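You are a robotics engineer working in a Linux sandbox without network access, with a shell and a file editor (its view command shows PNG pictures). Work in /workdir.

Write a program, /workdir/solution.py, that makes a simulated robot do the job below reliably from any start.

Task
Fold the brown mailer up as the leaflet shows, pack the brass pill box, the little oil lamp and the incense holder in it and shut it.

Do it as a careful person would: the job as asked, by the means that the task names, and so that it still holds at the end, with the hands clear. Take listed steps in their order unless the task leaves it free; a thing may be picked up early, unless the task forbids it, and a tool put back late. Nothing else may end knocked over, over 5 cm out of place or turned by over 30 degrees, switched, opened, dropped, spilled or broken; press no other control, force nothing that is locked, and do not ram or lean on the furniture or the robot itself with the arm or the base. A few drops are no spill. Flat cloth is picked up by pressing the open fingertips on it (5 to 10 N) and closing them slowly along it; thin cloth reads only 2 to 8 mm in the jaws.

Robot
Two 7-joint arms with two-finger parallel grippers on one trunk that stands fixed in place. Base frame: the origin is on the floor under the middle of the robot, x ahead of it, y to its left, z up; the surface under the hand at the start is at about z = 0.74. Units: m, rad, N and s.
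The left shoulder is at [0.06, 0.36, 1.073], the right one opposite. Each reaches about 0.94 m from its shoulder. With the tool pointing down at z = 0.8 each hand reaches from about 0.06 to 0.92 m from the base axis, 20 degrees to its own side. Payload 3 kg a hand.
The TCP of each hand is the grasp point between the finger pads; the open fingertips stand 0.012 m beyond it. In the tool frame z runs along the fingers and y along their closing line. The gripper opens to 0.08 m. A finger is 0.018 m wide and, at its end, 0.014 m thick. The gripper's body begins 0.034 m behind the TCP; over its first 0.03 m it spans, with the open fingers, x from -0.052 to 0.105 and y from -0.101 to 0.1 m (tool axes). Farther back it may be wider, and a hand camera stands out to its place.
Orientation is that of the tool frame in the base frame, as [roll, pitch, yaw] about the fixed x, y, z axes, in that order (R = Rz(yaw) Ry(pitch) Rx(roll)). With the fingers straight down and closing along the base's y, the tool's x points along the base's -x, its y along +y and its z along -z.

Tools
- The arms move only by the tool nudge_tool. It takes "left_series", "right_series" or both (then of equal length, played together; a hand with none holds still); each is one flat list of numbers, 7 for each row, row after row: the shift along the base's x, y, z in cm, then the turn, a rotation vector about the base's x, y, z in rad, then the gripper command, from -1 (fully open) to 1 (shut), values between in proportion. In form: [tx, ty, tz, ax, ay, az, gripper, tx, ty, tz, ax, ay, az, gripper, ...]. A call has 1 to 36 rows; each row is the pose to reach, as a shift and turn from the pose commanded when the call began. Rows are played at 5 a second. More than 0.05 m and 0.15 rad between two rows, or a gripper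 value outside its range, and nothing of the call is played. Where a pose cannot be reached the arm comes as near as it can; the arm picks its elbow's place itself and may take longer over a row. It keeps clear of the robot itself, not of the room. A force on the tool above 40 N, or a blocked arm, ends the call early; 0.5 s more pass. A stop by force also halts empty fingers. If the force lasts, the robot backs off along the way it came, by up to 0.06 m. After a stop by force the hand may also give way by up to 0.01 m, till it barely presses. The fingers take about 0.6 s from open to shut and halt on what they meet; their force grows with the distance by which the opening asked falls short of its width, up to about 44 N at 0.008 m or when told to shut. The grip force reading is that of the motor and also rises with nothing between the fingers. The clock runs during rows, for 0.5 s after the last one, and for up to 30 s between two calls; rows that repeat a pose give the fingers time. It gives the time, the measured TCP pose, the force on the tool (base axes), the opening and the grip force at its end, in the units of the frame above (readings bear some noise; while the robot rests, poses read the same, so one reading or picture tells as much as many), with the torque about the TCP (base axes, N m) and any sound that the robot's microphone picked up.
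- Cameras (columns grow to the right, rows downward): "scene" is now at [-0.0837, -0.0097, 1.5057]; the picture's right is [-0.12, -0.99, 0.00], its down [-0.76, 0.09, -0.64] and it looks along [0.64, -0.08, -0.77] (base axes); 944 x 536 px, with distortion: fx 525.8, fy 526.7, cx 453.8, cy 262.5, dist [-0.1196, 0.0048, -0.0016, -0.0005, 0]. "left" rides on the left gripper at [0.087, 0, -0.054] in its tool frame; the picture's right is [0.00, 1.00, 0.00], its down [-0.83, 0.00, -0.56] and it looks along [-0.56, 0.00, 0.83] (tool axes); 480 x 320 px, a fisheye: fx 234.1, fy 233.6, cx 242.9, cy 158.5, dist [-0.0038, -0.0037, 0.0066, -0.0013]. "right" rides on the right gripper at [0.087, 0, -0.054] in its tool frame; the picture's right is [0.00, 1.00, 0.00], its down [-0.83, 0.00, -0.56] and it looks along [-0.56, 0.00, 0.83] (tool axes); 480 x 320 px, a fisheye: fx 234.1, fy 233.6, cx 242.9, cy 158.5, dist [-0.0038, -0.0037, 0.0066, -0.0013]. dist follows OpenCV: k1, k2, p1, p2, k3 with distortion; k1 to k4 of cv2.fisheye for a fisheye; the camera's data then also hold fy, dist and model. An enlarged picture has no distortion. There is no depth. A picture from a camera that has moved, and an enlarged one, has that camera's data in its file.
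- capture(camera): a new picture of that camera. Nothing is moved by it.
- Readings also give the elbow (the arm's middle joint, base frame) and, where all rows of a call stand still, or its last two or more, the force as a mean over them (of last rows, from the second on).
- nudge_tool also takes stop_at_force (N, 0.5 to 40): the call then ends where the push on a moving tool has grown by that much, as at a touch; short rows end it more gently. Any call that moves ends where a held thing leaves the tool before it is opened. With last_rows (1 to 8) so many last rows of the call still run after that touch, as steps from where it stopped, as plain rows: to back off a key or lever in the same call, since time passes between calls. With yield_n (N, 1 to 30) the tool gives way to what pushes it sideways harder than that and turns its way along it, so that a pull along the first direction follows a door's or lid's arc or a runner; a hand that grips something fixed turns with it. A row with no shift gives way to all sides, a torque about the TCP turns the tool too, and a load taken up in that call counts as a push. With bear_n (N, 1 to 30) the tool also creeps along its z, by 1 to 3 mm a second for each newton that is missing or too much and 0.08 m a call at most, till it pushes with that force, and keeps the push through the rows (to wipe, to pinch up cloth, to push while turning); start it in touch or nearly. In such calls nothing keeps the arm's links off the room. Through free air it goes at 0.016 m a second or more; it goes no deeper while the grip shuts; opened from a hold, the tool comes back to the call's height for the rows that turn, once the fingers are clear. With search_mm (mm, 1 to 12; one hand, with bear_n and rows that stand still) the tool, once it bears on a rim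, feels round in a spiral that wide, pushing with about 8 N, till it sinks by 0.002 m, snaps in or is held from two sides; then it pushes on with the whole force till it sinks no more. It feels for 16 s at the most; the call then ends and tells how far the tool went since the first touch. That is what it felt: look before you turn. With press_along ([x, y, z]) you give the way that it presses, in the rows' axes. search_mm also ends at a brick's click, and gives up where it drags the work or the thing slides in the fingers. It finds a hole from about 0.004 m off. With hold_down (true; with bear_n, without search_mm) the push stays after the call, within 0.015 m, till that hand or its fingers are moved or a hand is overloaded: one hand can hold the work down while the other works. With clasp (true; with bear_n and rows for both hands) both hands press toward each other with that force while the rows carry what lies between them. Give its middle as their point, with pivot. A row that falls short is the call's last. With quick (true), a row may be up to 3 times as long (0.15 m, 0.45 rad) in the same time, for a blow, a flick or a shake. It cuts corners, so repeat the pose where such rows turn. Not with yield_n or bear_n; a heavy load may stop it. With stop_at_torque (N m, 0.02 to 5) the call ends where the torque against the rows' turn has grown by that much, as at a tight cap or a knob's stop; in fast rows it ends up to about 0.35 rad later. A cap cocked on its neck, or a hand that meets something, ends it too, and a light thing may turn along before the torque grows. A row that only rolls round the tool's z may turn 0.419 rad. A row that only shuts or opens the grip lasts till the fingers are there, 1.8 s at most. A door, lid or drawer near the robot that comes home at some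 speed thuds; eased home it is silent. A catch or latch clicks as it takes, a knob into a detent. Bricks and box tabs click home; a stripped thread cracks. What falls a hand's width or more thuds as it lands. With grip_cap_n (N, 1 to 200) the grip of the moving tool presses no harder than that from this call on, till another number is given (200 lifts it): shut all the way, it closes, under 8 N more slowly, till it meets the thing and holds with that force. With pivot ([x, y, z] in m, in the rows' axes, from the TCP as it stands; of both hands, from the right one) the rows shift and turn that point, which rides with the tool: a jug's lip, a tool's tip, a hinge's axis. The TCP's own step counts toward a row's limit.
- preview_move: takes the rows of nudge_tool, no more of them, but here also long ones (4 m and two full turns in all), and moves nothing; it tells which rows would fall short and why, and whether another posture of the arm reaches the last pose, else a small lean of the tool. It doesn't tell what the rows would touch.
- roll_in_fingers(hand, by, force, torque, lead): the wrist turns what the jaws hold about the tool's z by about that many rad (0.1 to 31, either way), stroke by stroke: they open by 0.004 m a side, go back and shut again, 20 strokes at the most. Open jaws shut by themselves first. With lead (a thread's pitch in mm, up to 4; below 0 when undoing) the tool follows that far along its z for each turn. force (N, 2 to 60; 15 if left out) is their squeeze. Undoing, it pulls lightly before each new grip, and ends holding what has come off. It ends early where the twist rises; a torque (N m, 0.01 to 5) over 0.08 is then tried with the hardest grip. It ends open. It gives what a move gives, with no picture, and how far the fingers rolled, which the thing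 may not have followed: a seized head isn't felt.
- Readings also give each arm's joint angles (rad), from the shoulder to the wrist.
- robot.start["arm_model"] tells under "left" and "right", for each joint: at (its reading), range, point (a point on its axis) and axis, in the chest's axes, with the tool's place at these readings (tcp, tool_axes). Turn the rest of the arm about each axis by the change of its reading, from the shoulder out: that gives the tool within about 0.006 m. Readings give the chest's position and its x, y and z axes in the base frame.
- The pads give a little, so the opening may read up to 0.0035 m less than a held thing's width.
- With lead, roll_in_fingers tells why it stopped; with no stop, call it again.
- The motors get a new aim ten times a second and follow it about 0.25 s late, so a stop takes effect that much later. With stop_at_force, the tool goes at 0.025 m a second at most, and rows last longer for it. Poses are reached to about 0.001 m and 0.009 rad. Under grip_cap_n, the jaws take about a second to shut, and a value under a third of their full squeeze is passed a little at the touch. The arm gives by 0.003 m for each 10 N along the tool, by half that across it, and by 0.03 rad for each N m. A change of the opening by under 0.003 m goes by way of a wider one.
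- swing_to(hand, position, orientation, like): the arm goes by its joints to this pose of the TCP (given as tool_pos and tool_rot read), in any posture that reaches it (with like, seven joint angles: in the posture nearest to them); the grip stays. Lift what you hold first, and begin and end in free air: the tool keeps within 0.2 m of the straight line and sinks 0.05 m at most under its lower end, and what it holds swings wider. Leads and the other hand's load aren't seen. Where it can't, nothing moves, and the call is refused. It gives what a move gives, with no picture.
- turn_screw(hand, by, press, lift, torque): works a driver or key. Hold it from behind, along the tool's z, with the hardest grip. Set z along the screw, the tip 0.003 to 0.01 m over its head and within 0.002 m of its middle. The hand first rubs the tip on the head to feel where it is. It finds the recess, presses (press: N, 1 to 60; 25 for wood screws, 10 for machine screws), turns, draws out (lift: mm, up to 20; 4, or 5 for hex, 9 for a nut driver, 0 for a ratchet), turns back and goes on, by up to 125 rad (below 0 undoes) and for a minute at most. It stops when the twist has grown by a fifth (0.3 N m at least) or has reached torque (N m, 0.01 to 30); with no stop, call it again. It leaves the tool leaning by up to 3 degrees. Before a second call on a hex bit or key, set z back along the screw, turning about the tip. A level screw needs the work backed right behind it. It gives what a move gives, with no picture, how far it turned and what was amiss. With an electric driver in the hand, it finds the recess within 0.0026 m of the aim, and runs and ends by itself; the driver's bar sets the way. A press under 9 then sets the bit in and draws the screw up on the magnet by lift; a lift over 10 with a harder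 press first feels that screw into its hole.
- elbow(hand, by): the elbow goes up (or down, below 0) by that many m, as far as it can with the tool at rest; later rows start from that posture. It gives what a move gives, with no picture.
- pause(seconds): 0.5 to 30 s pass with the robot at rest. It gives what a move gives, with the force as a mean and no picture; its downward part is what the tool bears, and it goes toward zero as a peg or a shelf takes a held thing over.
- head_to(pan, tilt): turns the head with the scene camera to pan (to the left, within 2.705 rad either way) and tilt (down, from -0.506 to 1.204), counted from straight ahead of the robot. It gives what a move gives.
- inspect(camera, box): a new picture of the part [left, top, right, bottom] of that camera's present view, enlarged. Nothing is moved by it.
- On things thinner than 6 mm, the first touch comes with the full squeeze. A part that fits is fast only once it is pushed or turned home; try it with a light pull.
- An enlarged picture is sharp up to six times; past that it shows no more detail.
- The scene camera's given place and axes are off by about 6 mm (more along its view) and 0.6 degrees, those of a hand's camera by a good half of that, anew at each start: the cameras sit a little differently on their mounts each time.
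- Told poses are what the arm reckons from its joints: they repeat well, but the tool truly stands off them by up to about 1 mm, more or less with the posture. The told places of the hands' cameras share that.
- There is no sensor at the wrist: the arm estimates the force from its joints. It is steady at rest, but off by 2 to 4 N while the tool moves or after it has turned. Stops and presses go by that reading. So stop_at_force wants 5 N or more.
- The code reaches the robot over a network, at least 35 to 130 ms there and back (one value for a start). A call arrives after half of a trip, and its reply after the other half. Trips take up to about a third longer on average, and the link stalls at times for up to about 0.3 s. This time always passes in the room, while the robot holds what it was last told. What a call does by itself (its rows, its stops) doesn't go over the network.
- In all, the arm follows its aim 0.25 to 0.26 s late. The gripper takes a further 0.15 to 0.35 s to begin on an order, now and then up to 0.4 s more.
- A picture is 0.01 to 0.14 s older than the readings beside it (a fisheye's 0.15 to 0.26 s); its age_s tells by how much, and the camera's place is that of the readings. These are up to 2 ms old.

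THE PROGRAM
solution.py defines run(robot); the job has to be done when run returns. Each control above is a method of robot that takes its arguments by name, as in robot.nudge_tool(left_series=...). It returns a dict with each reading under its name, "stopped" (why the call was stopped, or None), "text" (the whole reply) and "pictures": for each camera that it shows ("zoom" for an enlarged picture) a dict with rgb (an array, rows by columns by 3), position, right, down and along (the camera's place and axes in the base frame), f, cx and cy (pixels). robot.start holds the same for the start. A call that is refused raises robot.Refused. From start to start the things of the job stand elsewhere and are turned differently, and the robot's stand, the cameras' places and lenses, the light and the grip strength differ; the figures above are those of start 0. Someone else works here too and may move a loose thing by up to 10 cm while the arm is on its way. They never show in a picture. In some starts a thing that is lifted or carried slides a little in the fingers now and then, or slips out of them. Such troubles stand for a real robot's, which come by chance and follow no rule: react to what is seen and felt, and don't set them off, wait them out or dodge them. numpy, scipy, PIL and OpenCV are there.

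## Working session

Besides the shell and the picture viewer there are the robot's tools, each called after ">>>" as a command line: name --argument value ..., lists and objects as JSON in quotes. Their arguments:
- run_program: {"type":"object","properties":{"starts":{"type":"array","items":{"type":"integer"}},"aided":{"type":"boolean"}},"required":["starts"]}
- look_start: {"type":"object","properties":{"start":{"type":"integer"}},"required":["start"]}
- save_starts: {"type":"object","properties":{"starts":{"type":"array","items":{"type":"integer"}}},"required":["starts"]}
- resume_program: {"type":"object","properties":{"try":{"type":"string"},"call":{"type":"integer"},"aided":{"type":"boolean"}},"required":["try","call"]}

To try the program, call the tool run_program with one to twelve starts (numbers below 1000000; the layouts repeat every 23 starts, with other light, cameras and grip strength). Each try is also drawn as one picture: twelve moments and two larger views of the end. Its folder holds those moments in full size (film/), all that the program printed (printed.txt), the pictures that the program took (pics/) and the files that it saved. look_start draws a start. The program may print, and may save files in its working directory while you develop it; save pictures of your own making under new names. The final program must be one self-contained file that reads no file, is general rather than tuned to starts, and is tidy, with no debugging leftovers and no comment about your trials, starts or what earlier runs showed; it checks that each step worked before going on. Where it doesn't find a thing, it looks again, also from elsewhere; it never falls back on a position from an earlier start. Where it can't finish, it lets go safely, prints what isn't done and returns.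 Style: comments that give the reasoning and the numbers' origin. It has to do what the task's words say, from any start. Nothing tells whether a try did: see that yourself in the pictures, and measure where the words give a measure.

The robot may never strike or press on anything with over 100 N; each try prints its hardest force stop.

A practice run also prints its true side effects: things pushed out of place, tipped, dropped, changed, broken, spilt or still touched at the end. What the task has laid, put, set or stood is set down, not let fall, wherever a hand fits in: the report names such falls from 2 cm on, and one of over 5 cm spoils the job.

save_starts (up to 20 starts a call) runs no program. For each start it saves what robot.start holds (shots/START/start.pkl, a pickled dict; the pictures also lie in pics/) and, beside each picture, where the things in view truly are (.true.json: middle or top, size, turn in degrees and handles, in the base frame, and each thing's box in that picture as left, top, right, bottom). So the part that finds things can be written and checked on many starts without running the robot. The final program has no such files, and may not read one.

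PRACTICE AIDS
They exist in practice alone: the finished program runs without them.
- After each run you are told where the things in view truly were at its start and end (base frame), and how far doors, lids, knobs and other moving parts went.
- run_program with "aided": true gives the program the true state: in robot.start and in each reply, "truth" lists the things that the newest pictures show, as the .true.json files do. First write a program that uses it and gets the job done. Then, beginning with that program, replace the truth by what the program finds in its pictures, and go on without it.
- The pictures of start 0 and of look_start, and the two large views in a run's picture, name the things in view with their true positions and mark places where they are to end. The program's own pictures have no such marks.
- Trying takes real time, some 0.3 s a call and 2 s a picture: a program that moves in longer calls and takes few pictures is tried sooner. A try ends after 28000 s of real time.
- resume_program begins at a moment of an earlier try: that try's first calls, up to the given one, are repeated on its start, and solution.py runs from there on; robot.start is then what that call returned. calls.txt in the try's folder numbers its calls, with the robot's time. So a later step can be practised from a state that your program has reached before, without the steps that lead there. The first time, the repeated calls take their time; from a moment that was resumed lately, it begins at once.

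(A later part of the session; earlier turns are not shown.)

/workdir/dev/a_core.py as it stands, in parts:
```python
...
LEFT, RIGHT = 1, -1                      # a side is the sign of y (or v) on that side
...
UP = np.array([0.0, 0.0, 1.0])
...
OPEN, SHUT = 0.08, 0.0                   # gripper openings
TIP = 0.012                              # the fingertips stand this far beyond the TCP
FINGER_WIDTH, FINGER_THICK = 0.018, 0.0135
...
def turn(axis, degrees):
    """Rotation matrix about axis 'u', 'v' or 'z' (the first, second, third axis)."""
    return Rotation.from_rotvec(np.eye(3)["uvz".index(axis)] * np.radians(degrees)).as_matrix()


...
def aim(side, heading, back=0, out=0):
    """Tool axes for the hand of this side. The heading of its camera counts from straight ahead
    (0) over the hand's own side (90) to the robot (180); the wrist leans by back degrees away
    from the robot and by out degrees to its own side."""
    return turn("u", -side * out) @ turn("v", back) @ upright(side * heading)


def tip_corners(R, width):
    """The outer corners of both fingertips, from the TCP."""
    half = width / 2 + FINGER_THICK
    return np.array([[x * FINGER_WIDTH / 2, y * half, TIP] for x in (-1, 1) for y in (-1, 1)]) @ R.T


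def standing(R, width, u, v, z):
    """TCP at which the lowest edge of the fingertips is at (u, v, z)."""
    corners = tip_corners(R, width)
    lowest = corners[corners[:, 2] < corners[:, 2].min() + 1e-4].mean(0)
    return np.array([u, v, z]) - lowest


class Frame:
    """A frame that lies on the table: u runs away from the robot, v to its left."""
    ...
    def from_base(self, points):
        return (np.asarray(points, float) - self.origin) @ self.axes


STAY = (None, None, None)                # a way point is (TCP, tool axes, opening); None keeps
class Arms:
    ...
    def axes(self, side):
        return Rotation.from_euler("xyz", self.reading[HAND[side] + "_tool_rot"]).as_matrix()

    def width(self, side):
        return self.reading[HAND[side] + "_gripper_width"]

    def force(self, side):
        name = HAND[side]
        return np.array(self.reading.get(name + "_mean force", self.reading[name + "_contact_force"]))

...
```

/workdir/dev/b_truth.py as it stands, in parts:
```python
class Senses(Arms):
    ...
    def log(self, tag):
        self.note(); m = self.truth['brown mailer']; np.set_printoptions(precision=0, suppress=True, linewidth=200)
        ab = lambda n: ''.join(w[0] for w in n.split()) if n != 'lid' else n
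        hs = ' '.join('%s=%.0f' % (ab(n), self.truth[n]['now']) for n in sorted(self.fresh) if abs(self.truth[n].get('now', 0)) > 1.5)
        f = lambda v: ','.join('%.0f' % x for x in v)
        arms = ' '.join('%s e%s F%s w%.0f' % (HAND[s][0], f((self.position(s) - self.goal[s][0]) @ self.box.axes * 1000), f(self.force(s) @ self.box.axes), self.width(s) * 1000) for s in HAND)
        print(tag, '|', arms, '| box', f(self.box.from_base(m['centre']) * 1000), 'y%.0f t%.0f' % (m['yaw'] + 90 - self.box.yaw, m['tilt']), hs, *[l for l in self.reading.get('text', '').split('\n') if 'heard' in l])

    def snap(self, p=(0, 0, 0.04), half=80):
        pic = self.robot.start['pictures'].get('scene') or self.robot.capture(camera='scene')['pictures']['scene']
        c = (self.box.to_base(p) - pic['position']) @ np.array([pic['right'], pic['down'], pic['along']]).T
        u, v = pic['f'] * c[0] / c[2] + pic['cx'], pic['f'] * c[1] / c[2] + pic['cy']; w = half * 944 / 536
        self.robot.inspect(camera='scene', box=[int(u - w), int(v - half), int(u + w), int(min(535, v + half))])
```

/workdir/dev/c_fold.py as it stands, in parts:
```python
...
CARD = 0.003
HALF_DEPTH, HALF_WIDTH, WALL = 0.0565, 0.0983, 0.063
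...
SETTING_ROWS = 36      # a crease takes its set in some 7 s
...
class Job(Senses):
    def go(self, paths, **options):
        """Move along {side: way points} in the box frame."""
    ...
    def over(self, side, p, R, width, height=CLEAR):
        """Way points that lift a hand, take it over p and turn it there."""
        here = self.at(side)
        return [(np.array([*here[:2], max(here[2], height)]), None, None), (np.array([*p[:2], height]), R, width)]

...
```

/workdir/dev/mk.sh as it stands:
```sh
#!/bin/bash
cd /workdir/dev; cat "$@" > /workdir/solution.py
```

View /workdir/pics/m.png

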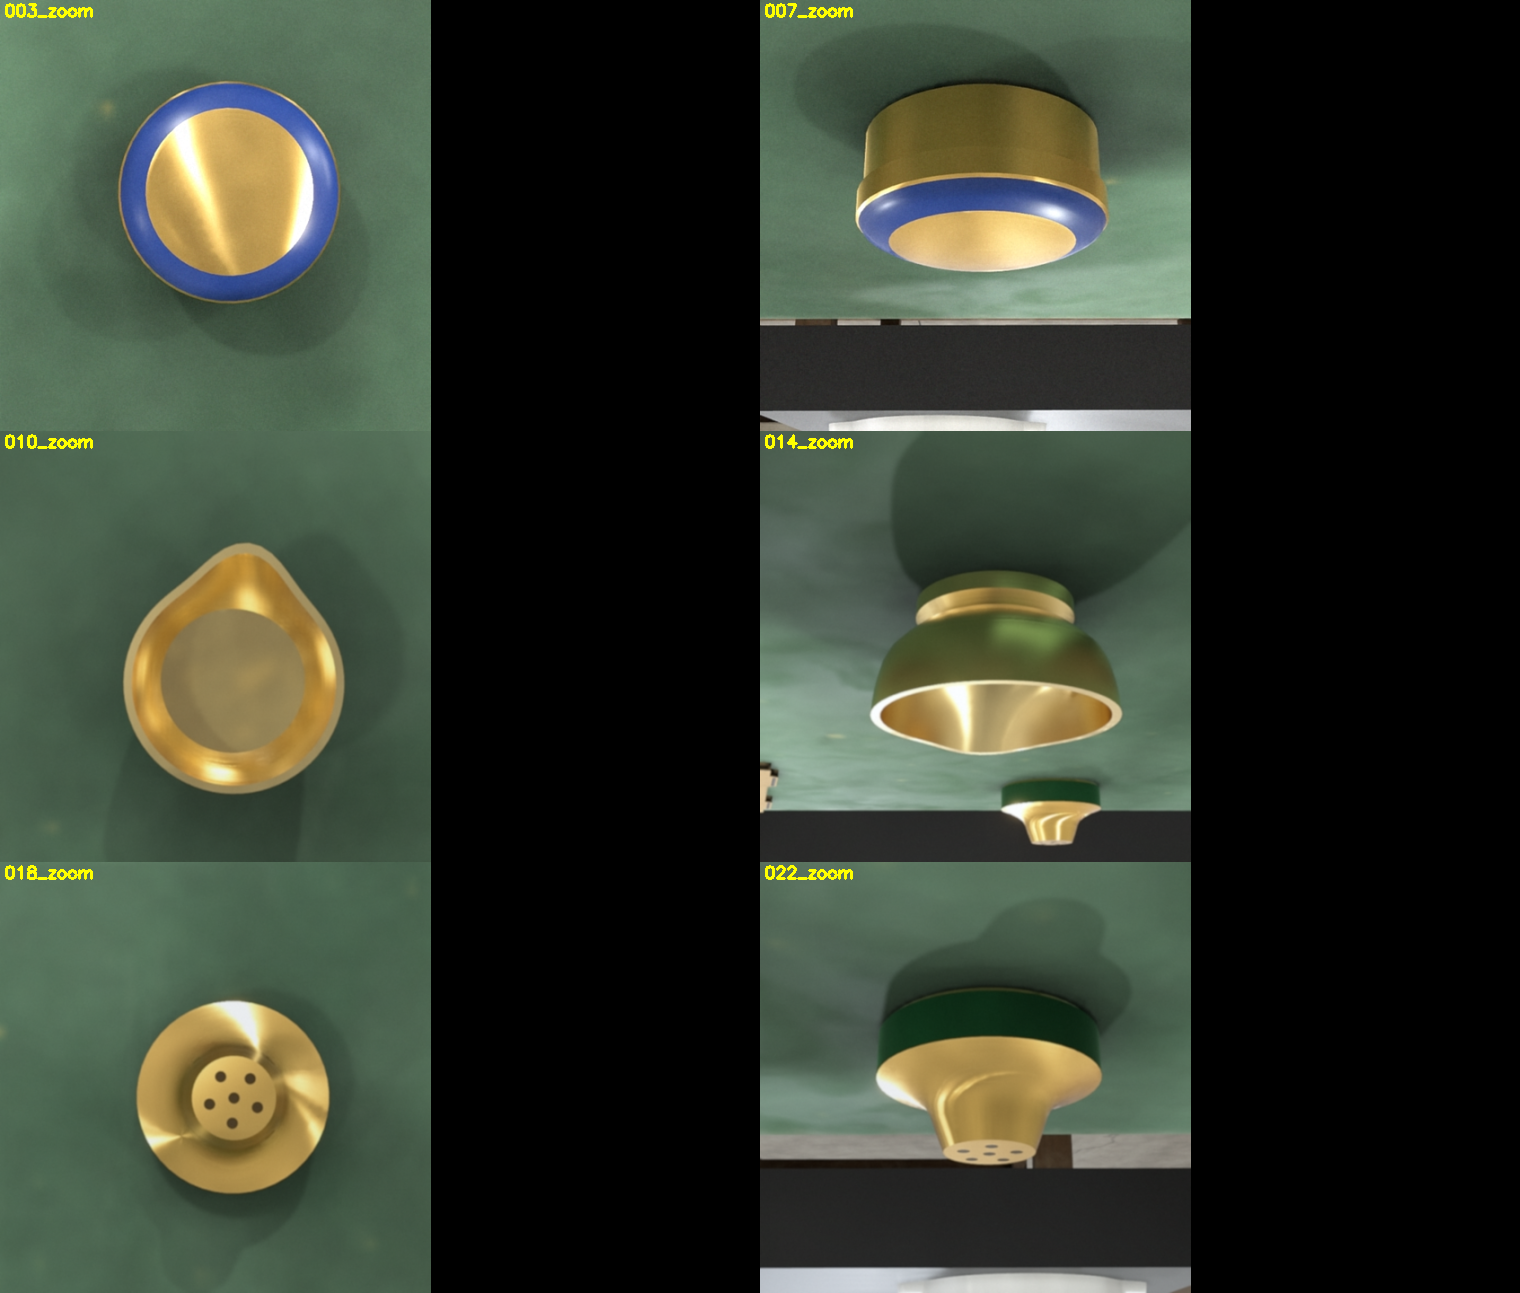

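```bash
cd /workdir/dev
cat > d_pack.py <<'E'

    def pick(self, side, spot, heading, height, lean):
        R = turn("z", heading) @ aim(side, 180, back=-lean)
        p = np.array([*spot, height]) - TIP * R[:, 2]
        self.go({side: self.over(side, p, R, OPEN) + [(p + 0.03 * UP, R, OPEN), (p, R, OPEN), STAY]})
        self.go({side: [(p, R, SHUT)] + [STAY] * 6}, grip_cap_n=25); self.log('gripped')
        self.go({side: [(p + 0.02 * UP, R, SHUT)] + [STAY] * 4}, step=0.01); self.log('lifted'); print(self.force(side))

    def put_in(self, side, spot, lean):
        R = aim(side, 180, back=-lean)
        at = lambda u, v, z: (np.array([u, v, z]) - TIP * R[:, 2], R, SHUT)
        low = self.at(side)[2] - TIP
        self.go({side: [at(-0.01, side * 0.28, low + 0.03), at(-0.01, side * 0.25, 0.105), at(-0.01, spot[1], 0.105)]}); self.log('above')
        self.go({side: [at(*spot, 0.06), at(*spot, 0.021), STAY]}, step=0.01); self.log('down')
        w = self.width(side) + 0.007
        self.go({side: [(None, None, w), STAY, STAY, STAY]}, grip_cap_n=200)
        self.go({side: [(at(*spot, 0.08)[0], None, None), (at(-0.02, side * 0.28, 0.12)[0], None, None)]}, step=0.02); self.log('out')

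    def hold_flap(self, side):
        R, p = aim(side, 90, out=30), np.array([HALF_DEPTH, side * 0.05, 0.222])
        outside = p + [0, side * 0.06, 0.06]
        self.go({side: self.over(side, outside + [-0.05, side * 0.12, 0], R, 0.06, outside[2]) + [(outside, R, 0.06), (p, R, 0.06)]})
        self.go({side: [(p, R, 0.015), STAY, (p, R, SHUT), STAY, STAY, STAY, (p - 0.001 * UP, R, SHUT)]}); self.log('flap held')
        self.pressing.add(side)
        return p, R

    def release_flap(self, side):
        self.pressing.discard(side)
        away = self.at(side) - 0.07 * self.box.axes.T @ self.goal[side][1][:, 2]
        self.go({side: [(None, None, 0.04), STAY, STAY, (away, None, None), (away + [-0.03, side * 0.14, 0], None, None)]})

    def fold_wing(self, side):
        def peg(angle):
            R = turn("z", side * np.interp(angle, [30, 155], [0, 55])) @ aim(side, 270, out=75)
            a = np.radians(angle)
            along, outward = np.array([-np.sin(a), side * np.cos(a), 0]), np.array([np.cos(a), side * np.sin(a), 0])
            corners = tip_corners(R, SHUT)
            middle = corners.mean(0)
            tip = np.array([HALF_DEPTH, side * 0.088, 0.13]) + 0.04 * along + (CARD / 2 - ((corners - middle) @ outward).min()) * outward
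            return tip - middle, R, SHUT
        p, R, _ = start = peg(-20)
        outside = p + [0, side * 0.05, 0]
        self.go({side: self.over(side, outside + [-0.05, side * 0.08, 0], R, SHUT, 0.15) + [(outside, R, SHUT), start]})
        self.go({side: [peg(a) for a in range(-10, 51, 10)]}); self.log('w50')
        self.go({side: [peg(a) for a in range(60, 111, 10)]}); self.log('w110')
        self.go({side: [peg(a) for a in range(118, 159, 8)] + [STAY] * SETTING_ROWS}); self.log('w')
        self.go({side: [peg(a) for a in range(150, 69, -10)]})
        self.go({side: [(self.at(side) + [0, side * 0.12, 0.03], None, None)]}); self.log('w rest')

    def back_stop(self, side):
        R = aim(side, 0, back=40)
        p = np.array([HALF_DEPTH + CARD / 2 + 0.009, 0, 0.045]) - TIP * R[:, 2]
        self.go({side: [(np.array([0.05, side * 0.3, 0.15]), aim(side, 90), OPEN), (p + [0.04, side * 0.25, 0.06], R, OPEN), (p + [0.03, 0, 0.02], R, OPEN), (p, R, OPEN)]}); self.log('backstop')

    def fold_flap(self, side, grip):
        def bent(angle):
            lid = -10 * angle / 95
            Q = turn("v", -(lid + angle))
            hinge = np.array([HALF_DEPTH, 0, 0.0642]) + turn("v", -lid) @ [0, 0, 0.1098]
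            return hinge + Q @ (grip[0] - [HALF_DEPTH, 0, 0.174]), Q @ grip[1], SHUT
        self.go({side: [bent(a) for a in range(5, 51, 5)]}); self.log('f50')
        self.go({side: [bent(a) for a in range(55, 96, 5)] + [STAY] * 25}); self.log('f95')
        self.go({side: [bent(a) for a in range(90, 54, -5)]})
        self.release_flap(side); self.log('f rest')

    def tuck_in(self, side):
        def fingers(lid, flap, gap=0.0):
            R = aim(side, 0, back=-np.interp(lid + flap, [90, 170], [0, 50]))
            Q = turn("v", -(lid + flap))
            point = np.array([HALF_DEPTH, 0, 0.0642]) + turn("v", -lid) @ [0, 0, 0.1098] + Q @ [CARD / 2 + gap, 0, 0.035]
            return point + abs(R[:, 0] @ Q[:, 0]) * FINGER_WIDTH / 2 * Q[:, 0] - TIP * R[:, 2], R, 0.05
        p, R, w = fingers(0, 50, 0.01)
        self.go({side: self.over(side, p + [-0.03, side * 0.2, 0], R, w, 0.27) + [(p + 0.05 * UP, R, w), (p, R, w)]})
        for leg in (((0, 57), (5, 70)), ((5, 70), (25, 85)), ((25, 85), (45, 110)), ((45, 110), (60, 110)), ((60, 110), (69, 107))):
            self.go({side: [fingers(*x) for x in np.linspace(*leg, 5)]}, step=0.006); self.log('tuck %s' % (leg[1],))
        self.go({side: [(self.at(side) + [-0.03, 0, 0.01], None, None)]}, step=0.006); self.log('let go'); self.snap()
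        R = aim(side, 0, back=-15)
        top = lambda z: (standing(R, 0.05, -0.042, 0, z), R, 0.05)
        self.go({side: [(self.at(side) + [0, 0, 0.08], None, None), top(0.14)]})
        self.go({side: [top(0.075)]}, step=0.008); self.log('75')
        self.go({side: [top(0.064), STAY, STAY]}, step=0.003); self.log('64')
        self.go({side: [top(0.12)] + [STAY] * 10}, step=0.01); self.log('up')
E
cat > z_run.py <<'E'


def run(robot):
    j = Job(robot); j.box = Frame(0.543, 0, 0)
    j.go({RIGHT: j.over(RIGHT, [0, -0.3], aim(RIGHT, 180), OPEN, 0.2)})
    for side, xy, heading, height, lean, spot in ((RIGHT, (0.791, -0.204), 0, 0.014, 0, (-0.023, 0)), (RIGHT, (0.58, -0.299), 38, 0.014, 8, (0.006, -0.036)), (LEFT, (0.748, 0.362), 0, 0.0125, 8, (0.006, 0.036))):
        if xy[0] > 0.7: j.go({side: j.over(side, [0.1, side * 0.3], aim(side, 180), OPEN)})
        j.pick(side, j.box.from_base([*xy, 0])[:2], heading, height, lean)
        if xy[0] > 0.7: j.go({side: [(np.array([j.at(side)[0], side * 0.36, j.at(side)[2] + 0.03]), None, None)]})
        j.put_in(side, spot, lean)
    j.snap()
    j.hold_flap(RIGHT); j.fold_wing(LEFT); j.release_flap(RIGHT)
    grip = j.hold_flap(LEFT); j.fold_wing(RIGHT)
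    j.back_stop(RIGHT); j.fold_flap(LEFT, grip); j.tuck_in(LEFT)
E
./mk.sh a_core.py b_truth.py c_fold.py d_pack.py z_run.py
```

```text
(no output)
```

>>> resume_program --try "036_start9" --call 109 --aided true

```text
start 9: the program crashed; ended at 380 s after 5 calls; force stops 0; side effects: none; picture: runs/038_start9/film.png
truly, at the start (base frame, m): brown mailer middle [0.574, 0.016, 0.741], turned -95.0 degrees; brass pill box middle [0.748, 0.362, 0.751], turned 105.0 degrees; brown mailer inside top [0.578, 0.016, 0.743], turned -95.0 degrees; little oil lamp middle [0.58, -0.299, 0.75], turned 128.0 degrees; incense holder middle [0.791, -0.204, 0.751], turned 92.0 degrees; brown mailer right inner wall middle [0.557, -0.182, 0.741], turned to 0.0 degrees (shut 90.0, open 0.0); brown mailer left inner wall middle [0.592, 0.215, 0.741], turned to 0.0 degrees (shut 90.0, open 0.0); brown mailer right wall top middle [0.56, -0.148, 0.741], turned to 0.0 degrees (shut 90.0, open 0.0); brown mailer left wall top middle [0.589, 0.181, 0.741], turned to 0.0 degrees (shut 90.0, open 0.0); brown mailer right back ear middle [0.65, -0.111, 0.741], turned to 0.0 degrees (shut 90.0, open 0.0); brown mailer right outer wall middle [0.563, -0.113, 0.741], turned to -0.0 degrees (shut 90.0, open 0.0); brown mailer left outer wall middle [0.586, 0.146, 0.741], turned to -0.0 degrees (shut 90.0, open 0.0); brown mailer left back ear middle [0.671, 0.128, 0.741], turned to 0.0 degrees (shut 90.0, open 0.0); brown mailer right lid wing middle [0.739, -0.109, 0.741], turned to 0.0 degrees (shut 90.0, open 0.0); brown mailer left front ear middle [0.498, 0.143, 0.741], turned to -0.0 degrees (shut 90.0, open 0.0); brown mailer right front ear middle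 [0.477, -0.096, 0.741], turned to -0.0 degrees (shut 90.0, open 0.0)
truly, at the end (base frame, m): brown mailer middle [0.543, 0.0, 0.741], turned -90.0 degrees; brown mailer inside top [0.547, 0.0, 0.743], turned -90.0 degrees; little oil lamp middle [0.58, -0.299, 0.75], turned 128.0 degrees; incense holder middle [0.792, -0.204, 0.751], turned 93.0 degrees; brown mailer left lid wing middle [0.597, 0.11, 0.86], turned to 1.0 degrees (shut 90.0, open 0.0); brown mailer left wall top middle [0.543, 0.095, 0.805], turned to 81.5 degrees (shut 90.0, open 0.0); brown mailer left outer wall middle [0.543, 0.098, 0.773], turned to 89.6 degrees (shut 90.0, open 0.0); brown mailer left inner wall middle [0.543, 0.091, 0.775], turned to 97.7 degrees (shut 90.0, open 0.0); brown mailer left front ear middle [0.511, 0.095, 0.772], turned to 89.5 degrees (shut 90.0, open 0.0); brown mailer left back ear middle [0.574, 0.095, 0.771], turned to 89.5 degrees (shut 90.0, open 0.0); brown mailer right lid wing middle [0.596, -0.11, 0.86], turned to 4.7 degrees (shut 90.0, open 0.0); brown mailer lid middle [0.597, 0.0, 0.859], turned to 1.2 degrees (shut 90.0, open 0.0); brown mailer tuck flap middle [0.594, 0.0, 0.942], turned to 1.4 degrees (shut 90.0, open 0.0); brown mailer right outer wall middle [0.543, -0.099, 0.773], turned to 89.6 degrees (shut 90.0, open 0.0); brown mailer right inner wall middle [0.543, -0.091, 0.774], turned to 91.1 degrees (shut 90.0, open 0.0); brown mailer right wall top middle [0.543, -0.095, 0.805], turned to 88.2 degrees (shut 90.0, open 0.0)
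truly, parts that move: brown mailer right inner wall turns from 90 (shut) to 0 (open) degrees: 0 at the start, 0 to 91.1 on the way, 91.1 at the end; brown mailer left inner wall turns from 90 (shut) to 0 (open) degrees: 0 at the start, 0 to 110.2 on the way, 97.7 at the end; brown mailer right wall top turns from 90 (shut) to 0 (open) degrees: 0 at the start, 0 to 88.3 on the way, 88.2 at the end; brown mailer left wall top turns from 90 (shut) to 0 (open) degrees: 0 at the start, 0 to 99.1 on the way, 81.5 at the end; brown mailer right back ear turns from 90 (shut) to 0 (open) degrees: 0 at the start, 0 to 0 on the way, 0 at the end; brown mailer right outer wall turns from 90 (shut) to 0 (open) degrees: -0 at the start, -0 to 89.6 on the way, 89.6 at the end; brown mailer left outer wall turns from 90 (shut) to 0 (open) degrees: -0 at the start, -0 to 90.4 on the way, 89.6 at the end; brown mailer left back ear turns from 90 (shut) to 0 (open) degrees: 0 at the start, 0 to 90.1 on the way, 89.5 at the end
gripped | l e0,-0,0 F-1,-1,2 w35 r e1,-0,3 F-2,-2,1 w19 | box 0,0,1 y0 t0 lbe=90 lfe=90 liw=98 low=90 lwt=82 riw=91 row=90 rwt=88
Traceback (most recent call last):
  File "solution.py", line 489, in run
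    j.pick(side, j.box.from_base([*xy, 0])[:2], heading, height, lean)
    ~~~~~~^^^^^^^^^^^^^^^^^^^^^^^^^^^^^^^^^^^^^^^^^^^^^^^^^^^^^^^^^^^^
  File "solution.py", line 406, in pick
    self.go({side: [(p + 0.02 * UP, R, SHUT)] + [STAY] * 4}, step=0.01); self.log('lifted'); print(self.force(side))
    ~~~~~~~^^^^^^^^^^^^^^^^^^^^^^^^^^^^^^^^^^^^^^^^^^^^^^^^^^^^^^^^^^^^
  File "solution.py", line 194, in go
    raise Failed(why)
<run_path>.Failed: stopped in row 4 (right hand): the held thing left the tool; the commanded pose is now the measured one
```

```bash
cd /workdir/dev; cat a_core.py b_truth.py
```

```text
"""Fold a roll-end mailer from its flat blank, pack three brass things in it and shut it."""
import cv2
import numpy as np
from scipy.optimize import least_squares
from scipy.spatial.transform import Rotation

LEFT, RIGHT = 1, -1                      # a side is the sign of y (or v) on that side
HAND = {LEFT: "left", RIGHT: "right"}
UP = np.array([0.0, 0.0, 1.0])
TABLE = 0.74                             # height of the table top
OPEN, SHUT = 0.08, 0.0                   # gripper openings
TIP = 0.012                              # the fingertips stand this far beyond the TCP
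FINGER_WIDTH, FINGER_THICK = 0.018, 0.0135


class Failed(Exception):
    """A step did not work and cannot be repeated."""


def turn(axis, degrees):
    """Rotation matrix about axis 'u', 'v' or 'z' (the first, second, third axis)."""
    return Rotation.from_rotvec(np.eye(3)["uvz".index(axis)] * np.radians(degrees)).as_matrix()


def upright(heading):
    """Tool axes with the fingers straight down and the hand camera toward this heading."""
    return turn("z", heading) @ np.diag([1.0, -1.0, -1.0])


def aim(side, heading, back=0, out=0):
    """Tool axes for the hand of this side. The heading of its camera counts from straight ahead
    (0) over the hand's own side (90) to the robot (180); the wrist leans by back degrees away
    from the robot and by out degrees to its own side."""
    return turn("u", -side * out) @ turn("v", back) @ upright(side * heading)


def tip_corners(R, width):
    """The outer corners of both fingertips, from the TCP."""
    half = width / 2 + FINGER_THICK
    return np.array([[x * FINGER_WIDTH / 2, y * half, TIP] for x in (-1, 1) for y in (-1, 1)]) @ R.T


def standing(R, width, u, v, z):
    """TCP at which the lowest edge of the fingertips is at (u, v, z)."""
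    corners = tip_corners(R, width)
    lowest = corners[corners[:, 2] < corners[:, 2].min() + 1e-4].mean(0)
    return np.array([u, v, z]) - lowest


class Frame:
    """A frame that lies on the table: u runs away from the robot, v to its left."""

    def __init__(self, x=0.0, y=0.0, yaw=0.0):
        self.x, self.y, self.yaw = float(x), float(y), float(yaw)
        self.origin, self.axes = np.array([x, y, TABLE]), turn("z", yaw)

    def to_base(self, points):
        return self.origin + np.asarray(points, float) @ self.axes.T

    def from_base(self, points):
        return (np.asarray(points, float) - self.origin) @ self.axes


STAY = (None, None, None)                # a way point is (TCP, tool axes, opening); None keeps


class Arms:
    """Plays way points as rows of nudge_tool and keeps track of what was commanded."""

    def __init__(self, robot):
        self.robot, self.reading = robot, robot.start
        self.goal = {}
        self.pressing = set()            # sides whose hand bears on the work
        for side in HAND:
            self.resync(side, self.width(side))

    def position(self, side):
        return np.array(self.reading[HAND[side] + "_tool_pos"])

    def axes(self, side):
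        return Rotation.from_euler("xyz", self.reading[HAND[side] + "_tool_rot"]).as_matrix()

    def width(self, side):
        return self.reading[HAND[side] + "_gripper_width"]

    def force(self, side):
        name = HAND[side]
        return np.array(self.reading.get(name + "_mean force", self.reading[name + "_contact_force"]))

    def resync(self, side, width):
        self.goal[side] = (self.position(side), self.axes(side), width)

    @staticmethod
    def split(side, R):
        """Tool axes as a lean (rotation vector) and a heading. The heading is unwrapped so that
        turning from one to another never passes the stop of the last joint."""
        axis = np.cross(-UP, R[:, 2])
        lean = axis / max(np.linalg.norm(axis), 1e-9) * np.arccos(np.clip(-R[2, 2], -1, 1))
        x = Rotation.from_rotvec(-lean).apply(R[:, 0])
        return lean, side * ((side * np.degrees(np.arctan2(x[1], x[0])) + 60) % 360 - 60)

    def rows(self, paths, step):
        """Cut the way points of one or both hands into equally many short rows."""
        now = {side: self.goal[side] for side in paths}
        rows = {side: [] for side in paths}
        for i in range(max(map(len, paths.values()))):
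            legs, count = {}, 1
            for side, path in paths.items():
                point = path[min(i, len(path) - 1)]
                end = tuple(old if new is None else new for old, new in zip(now[side], point))
                a, b = ((p, *self.split(side, R), w) for p, R, w in (now[side], end))
                angle = np.linalg.norm(b[1] - a[1]) + np.radians(abs(b[2] - a[2]))
                # nudge_tool allows 0.15 rad a row
                count = max(count, int(np.ceil(max(np.linalg.norm(b[0] - a[0]) / step, angle / 0.14))))
                legs[side], now[side] = (a, b), end
            for side, (a, b) in legs.items():
                for t in np.arange(1, count + 1) / count:
                    p, lean, heading, w = (x + t * (y - x) for x, y in zip(a, b))
                    rows[side].append((p, Rotation.from_rotvec(lean).as_matrix() @ upright(heading), w))
        return rows

    def play(self, paths, step=0.035, **options):
        """Move along {side: way points} in the base frame. Returns why it stopped, or None."""
        # A hand that gets no rows slowly lets its push fade, so one that presses always gets some.
        paths = {**{side: [STAY] for side in self.pressing}, **paths}
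        rows = self.rows(paths, step)
        for first in range(0, len(next(iter(rows.values()))), 36):
            series = {}
            for side, all_rows in rows.items():
                p0, R0, _ = self.goal[side]
                series[HAND[side] + "_series"] = [
                    float(number) for p, R, w in all_rows[first:first + 36]
                    for number in (*(p - p0) * 100, *Rotation.from_matrix(R @ R0.T).as_rotvec(),
                                   np.clip(1 - 2 * w / OPEN, -1, 1))]
            self.reading = self.robot.nudge_tool(**series, **options)
            short = "out of reach" in self.reading["text"]
            for side, all_rows in rows.items():
                self.goal[side] = all_rows[first:first + 36][-1]
                if short or self.reading["stopped"]:
                    self.resync(side, self.goal[side][2])
            if short or self.reading["stopped"]:
                return self.reading["stopped"] or "a pose is out of reach"
        return None


class Senses(Arms):
    def __init__(self, robot):
        super().__init__(robot)
        self.truth = {}; self.fresh = []
        self.note()

    def note(self, r=None):
        T = (r or self.reading).get('truth') or []
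        self.fresh = [t['name'].replace('brown mailer ', '') for t in T]
        for n, t in zip(self.fresh, T): self.truth[n] = t

    def true_box(self):
        self.note(); m = self.truth['brown mailer']
        return Frame(*m['centre'][:2], m['yaw'] + 90)

    def log(self, tag):
        self.note(); m = self.truth['brown mailer']; np.set_printoptions(precision=0, suppress=True, linewidth=200)
        ab = lambda n: ''.join(w[0] for w in n.split()) if n != 'lid' else n
        hs = ' '.join('%s=%.0f' % (ab(n), self.truth[n]['now']) for n in sorted(self.fresh) if abs(self.truth[n].get('now', 0)) > 1.5)
        f = lambda v: ','.join('%.0f' % x for x in v)
        arms = ' '.join('%s e%s F%s w%.0f' % (HAND[s][0], f((self.position(s) - self.goal[s][0]) @ self.box.axes * 1000), f(self.force(s) @ self.box.axes), self.width(s) * 1000) for s in HAND)
        print(tag, '|', arms, '| box', f(self.box.from_base(m['centre']) * 1000), 'y%.0f t%.0f' % (m['yaw'] + 90 - self.box.yaw, m['tilt']), hs, *[l for l in self.reading.get('text', '').split('\n') if 'heard' in l])

    def snap(self, p=(0, 0, 0.04), half=80):
        pic = self.robot.start['pictures'].get('scene') or self.robot.capture(camera='scene')['pictures']['scene']
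        c = (self.box.to_base(p) - pic['position']) @ np.array([pic['right'], pic['down'], pic['along']]).T
        u, v = pic['f'] * c[0] / c[2] + pic['cx'], pic['f'] * c[1] / c[2] + pic['cy']; w = half * 944 / 536
        self.robot.inspect(camera='scene', box=[int(u - w), int(v - half), int(u + w), int(min(535, v + half))])
```

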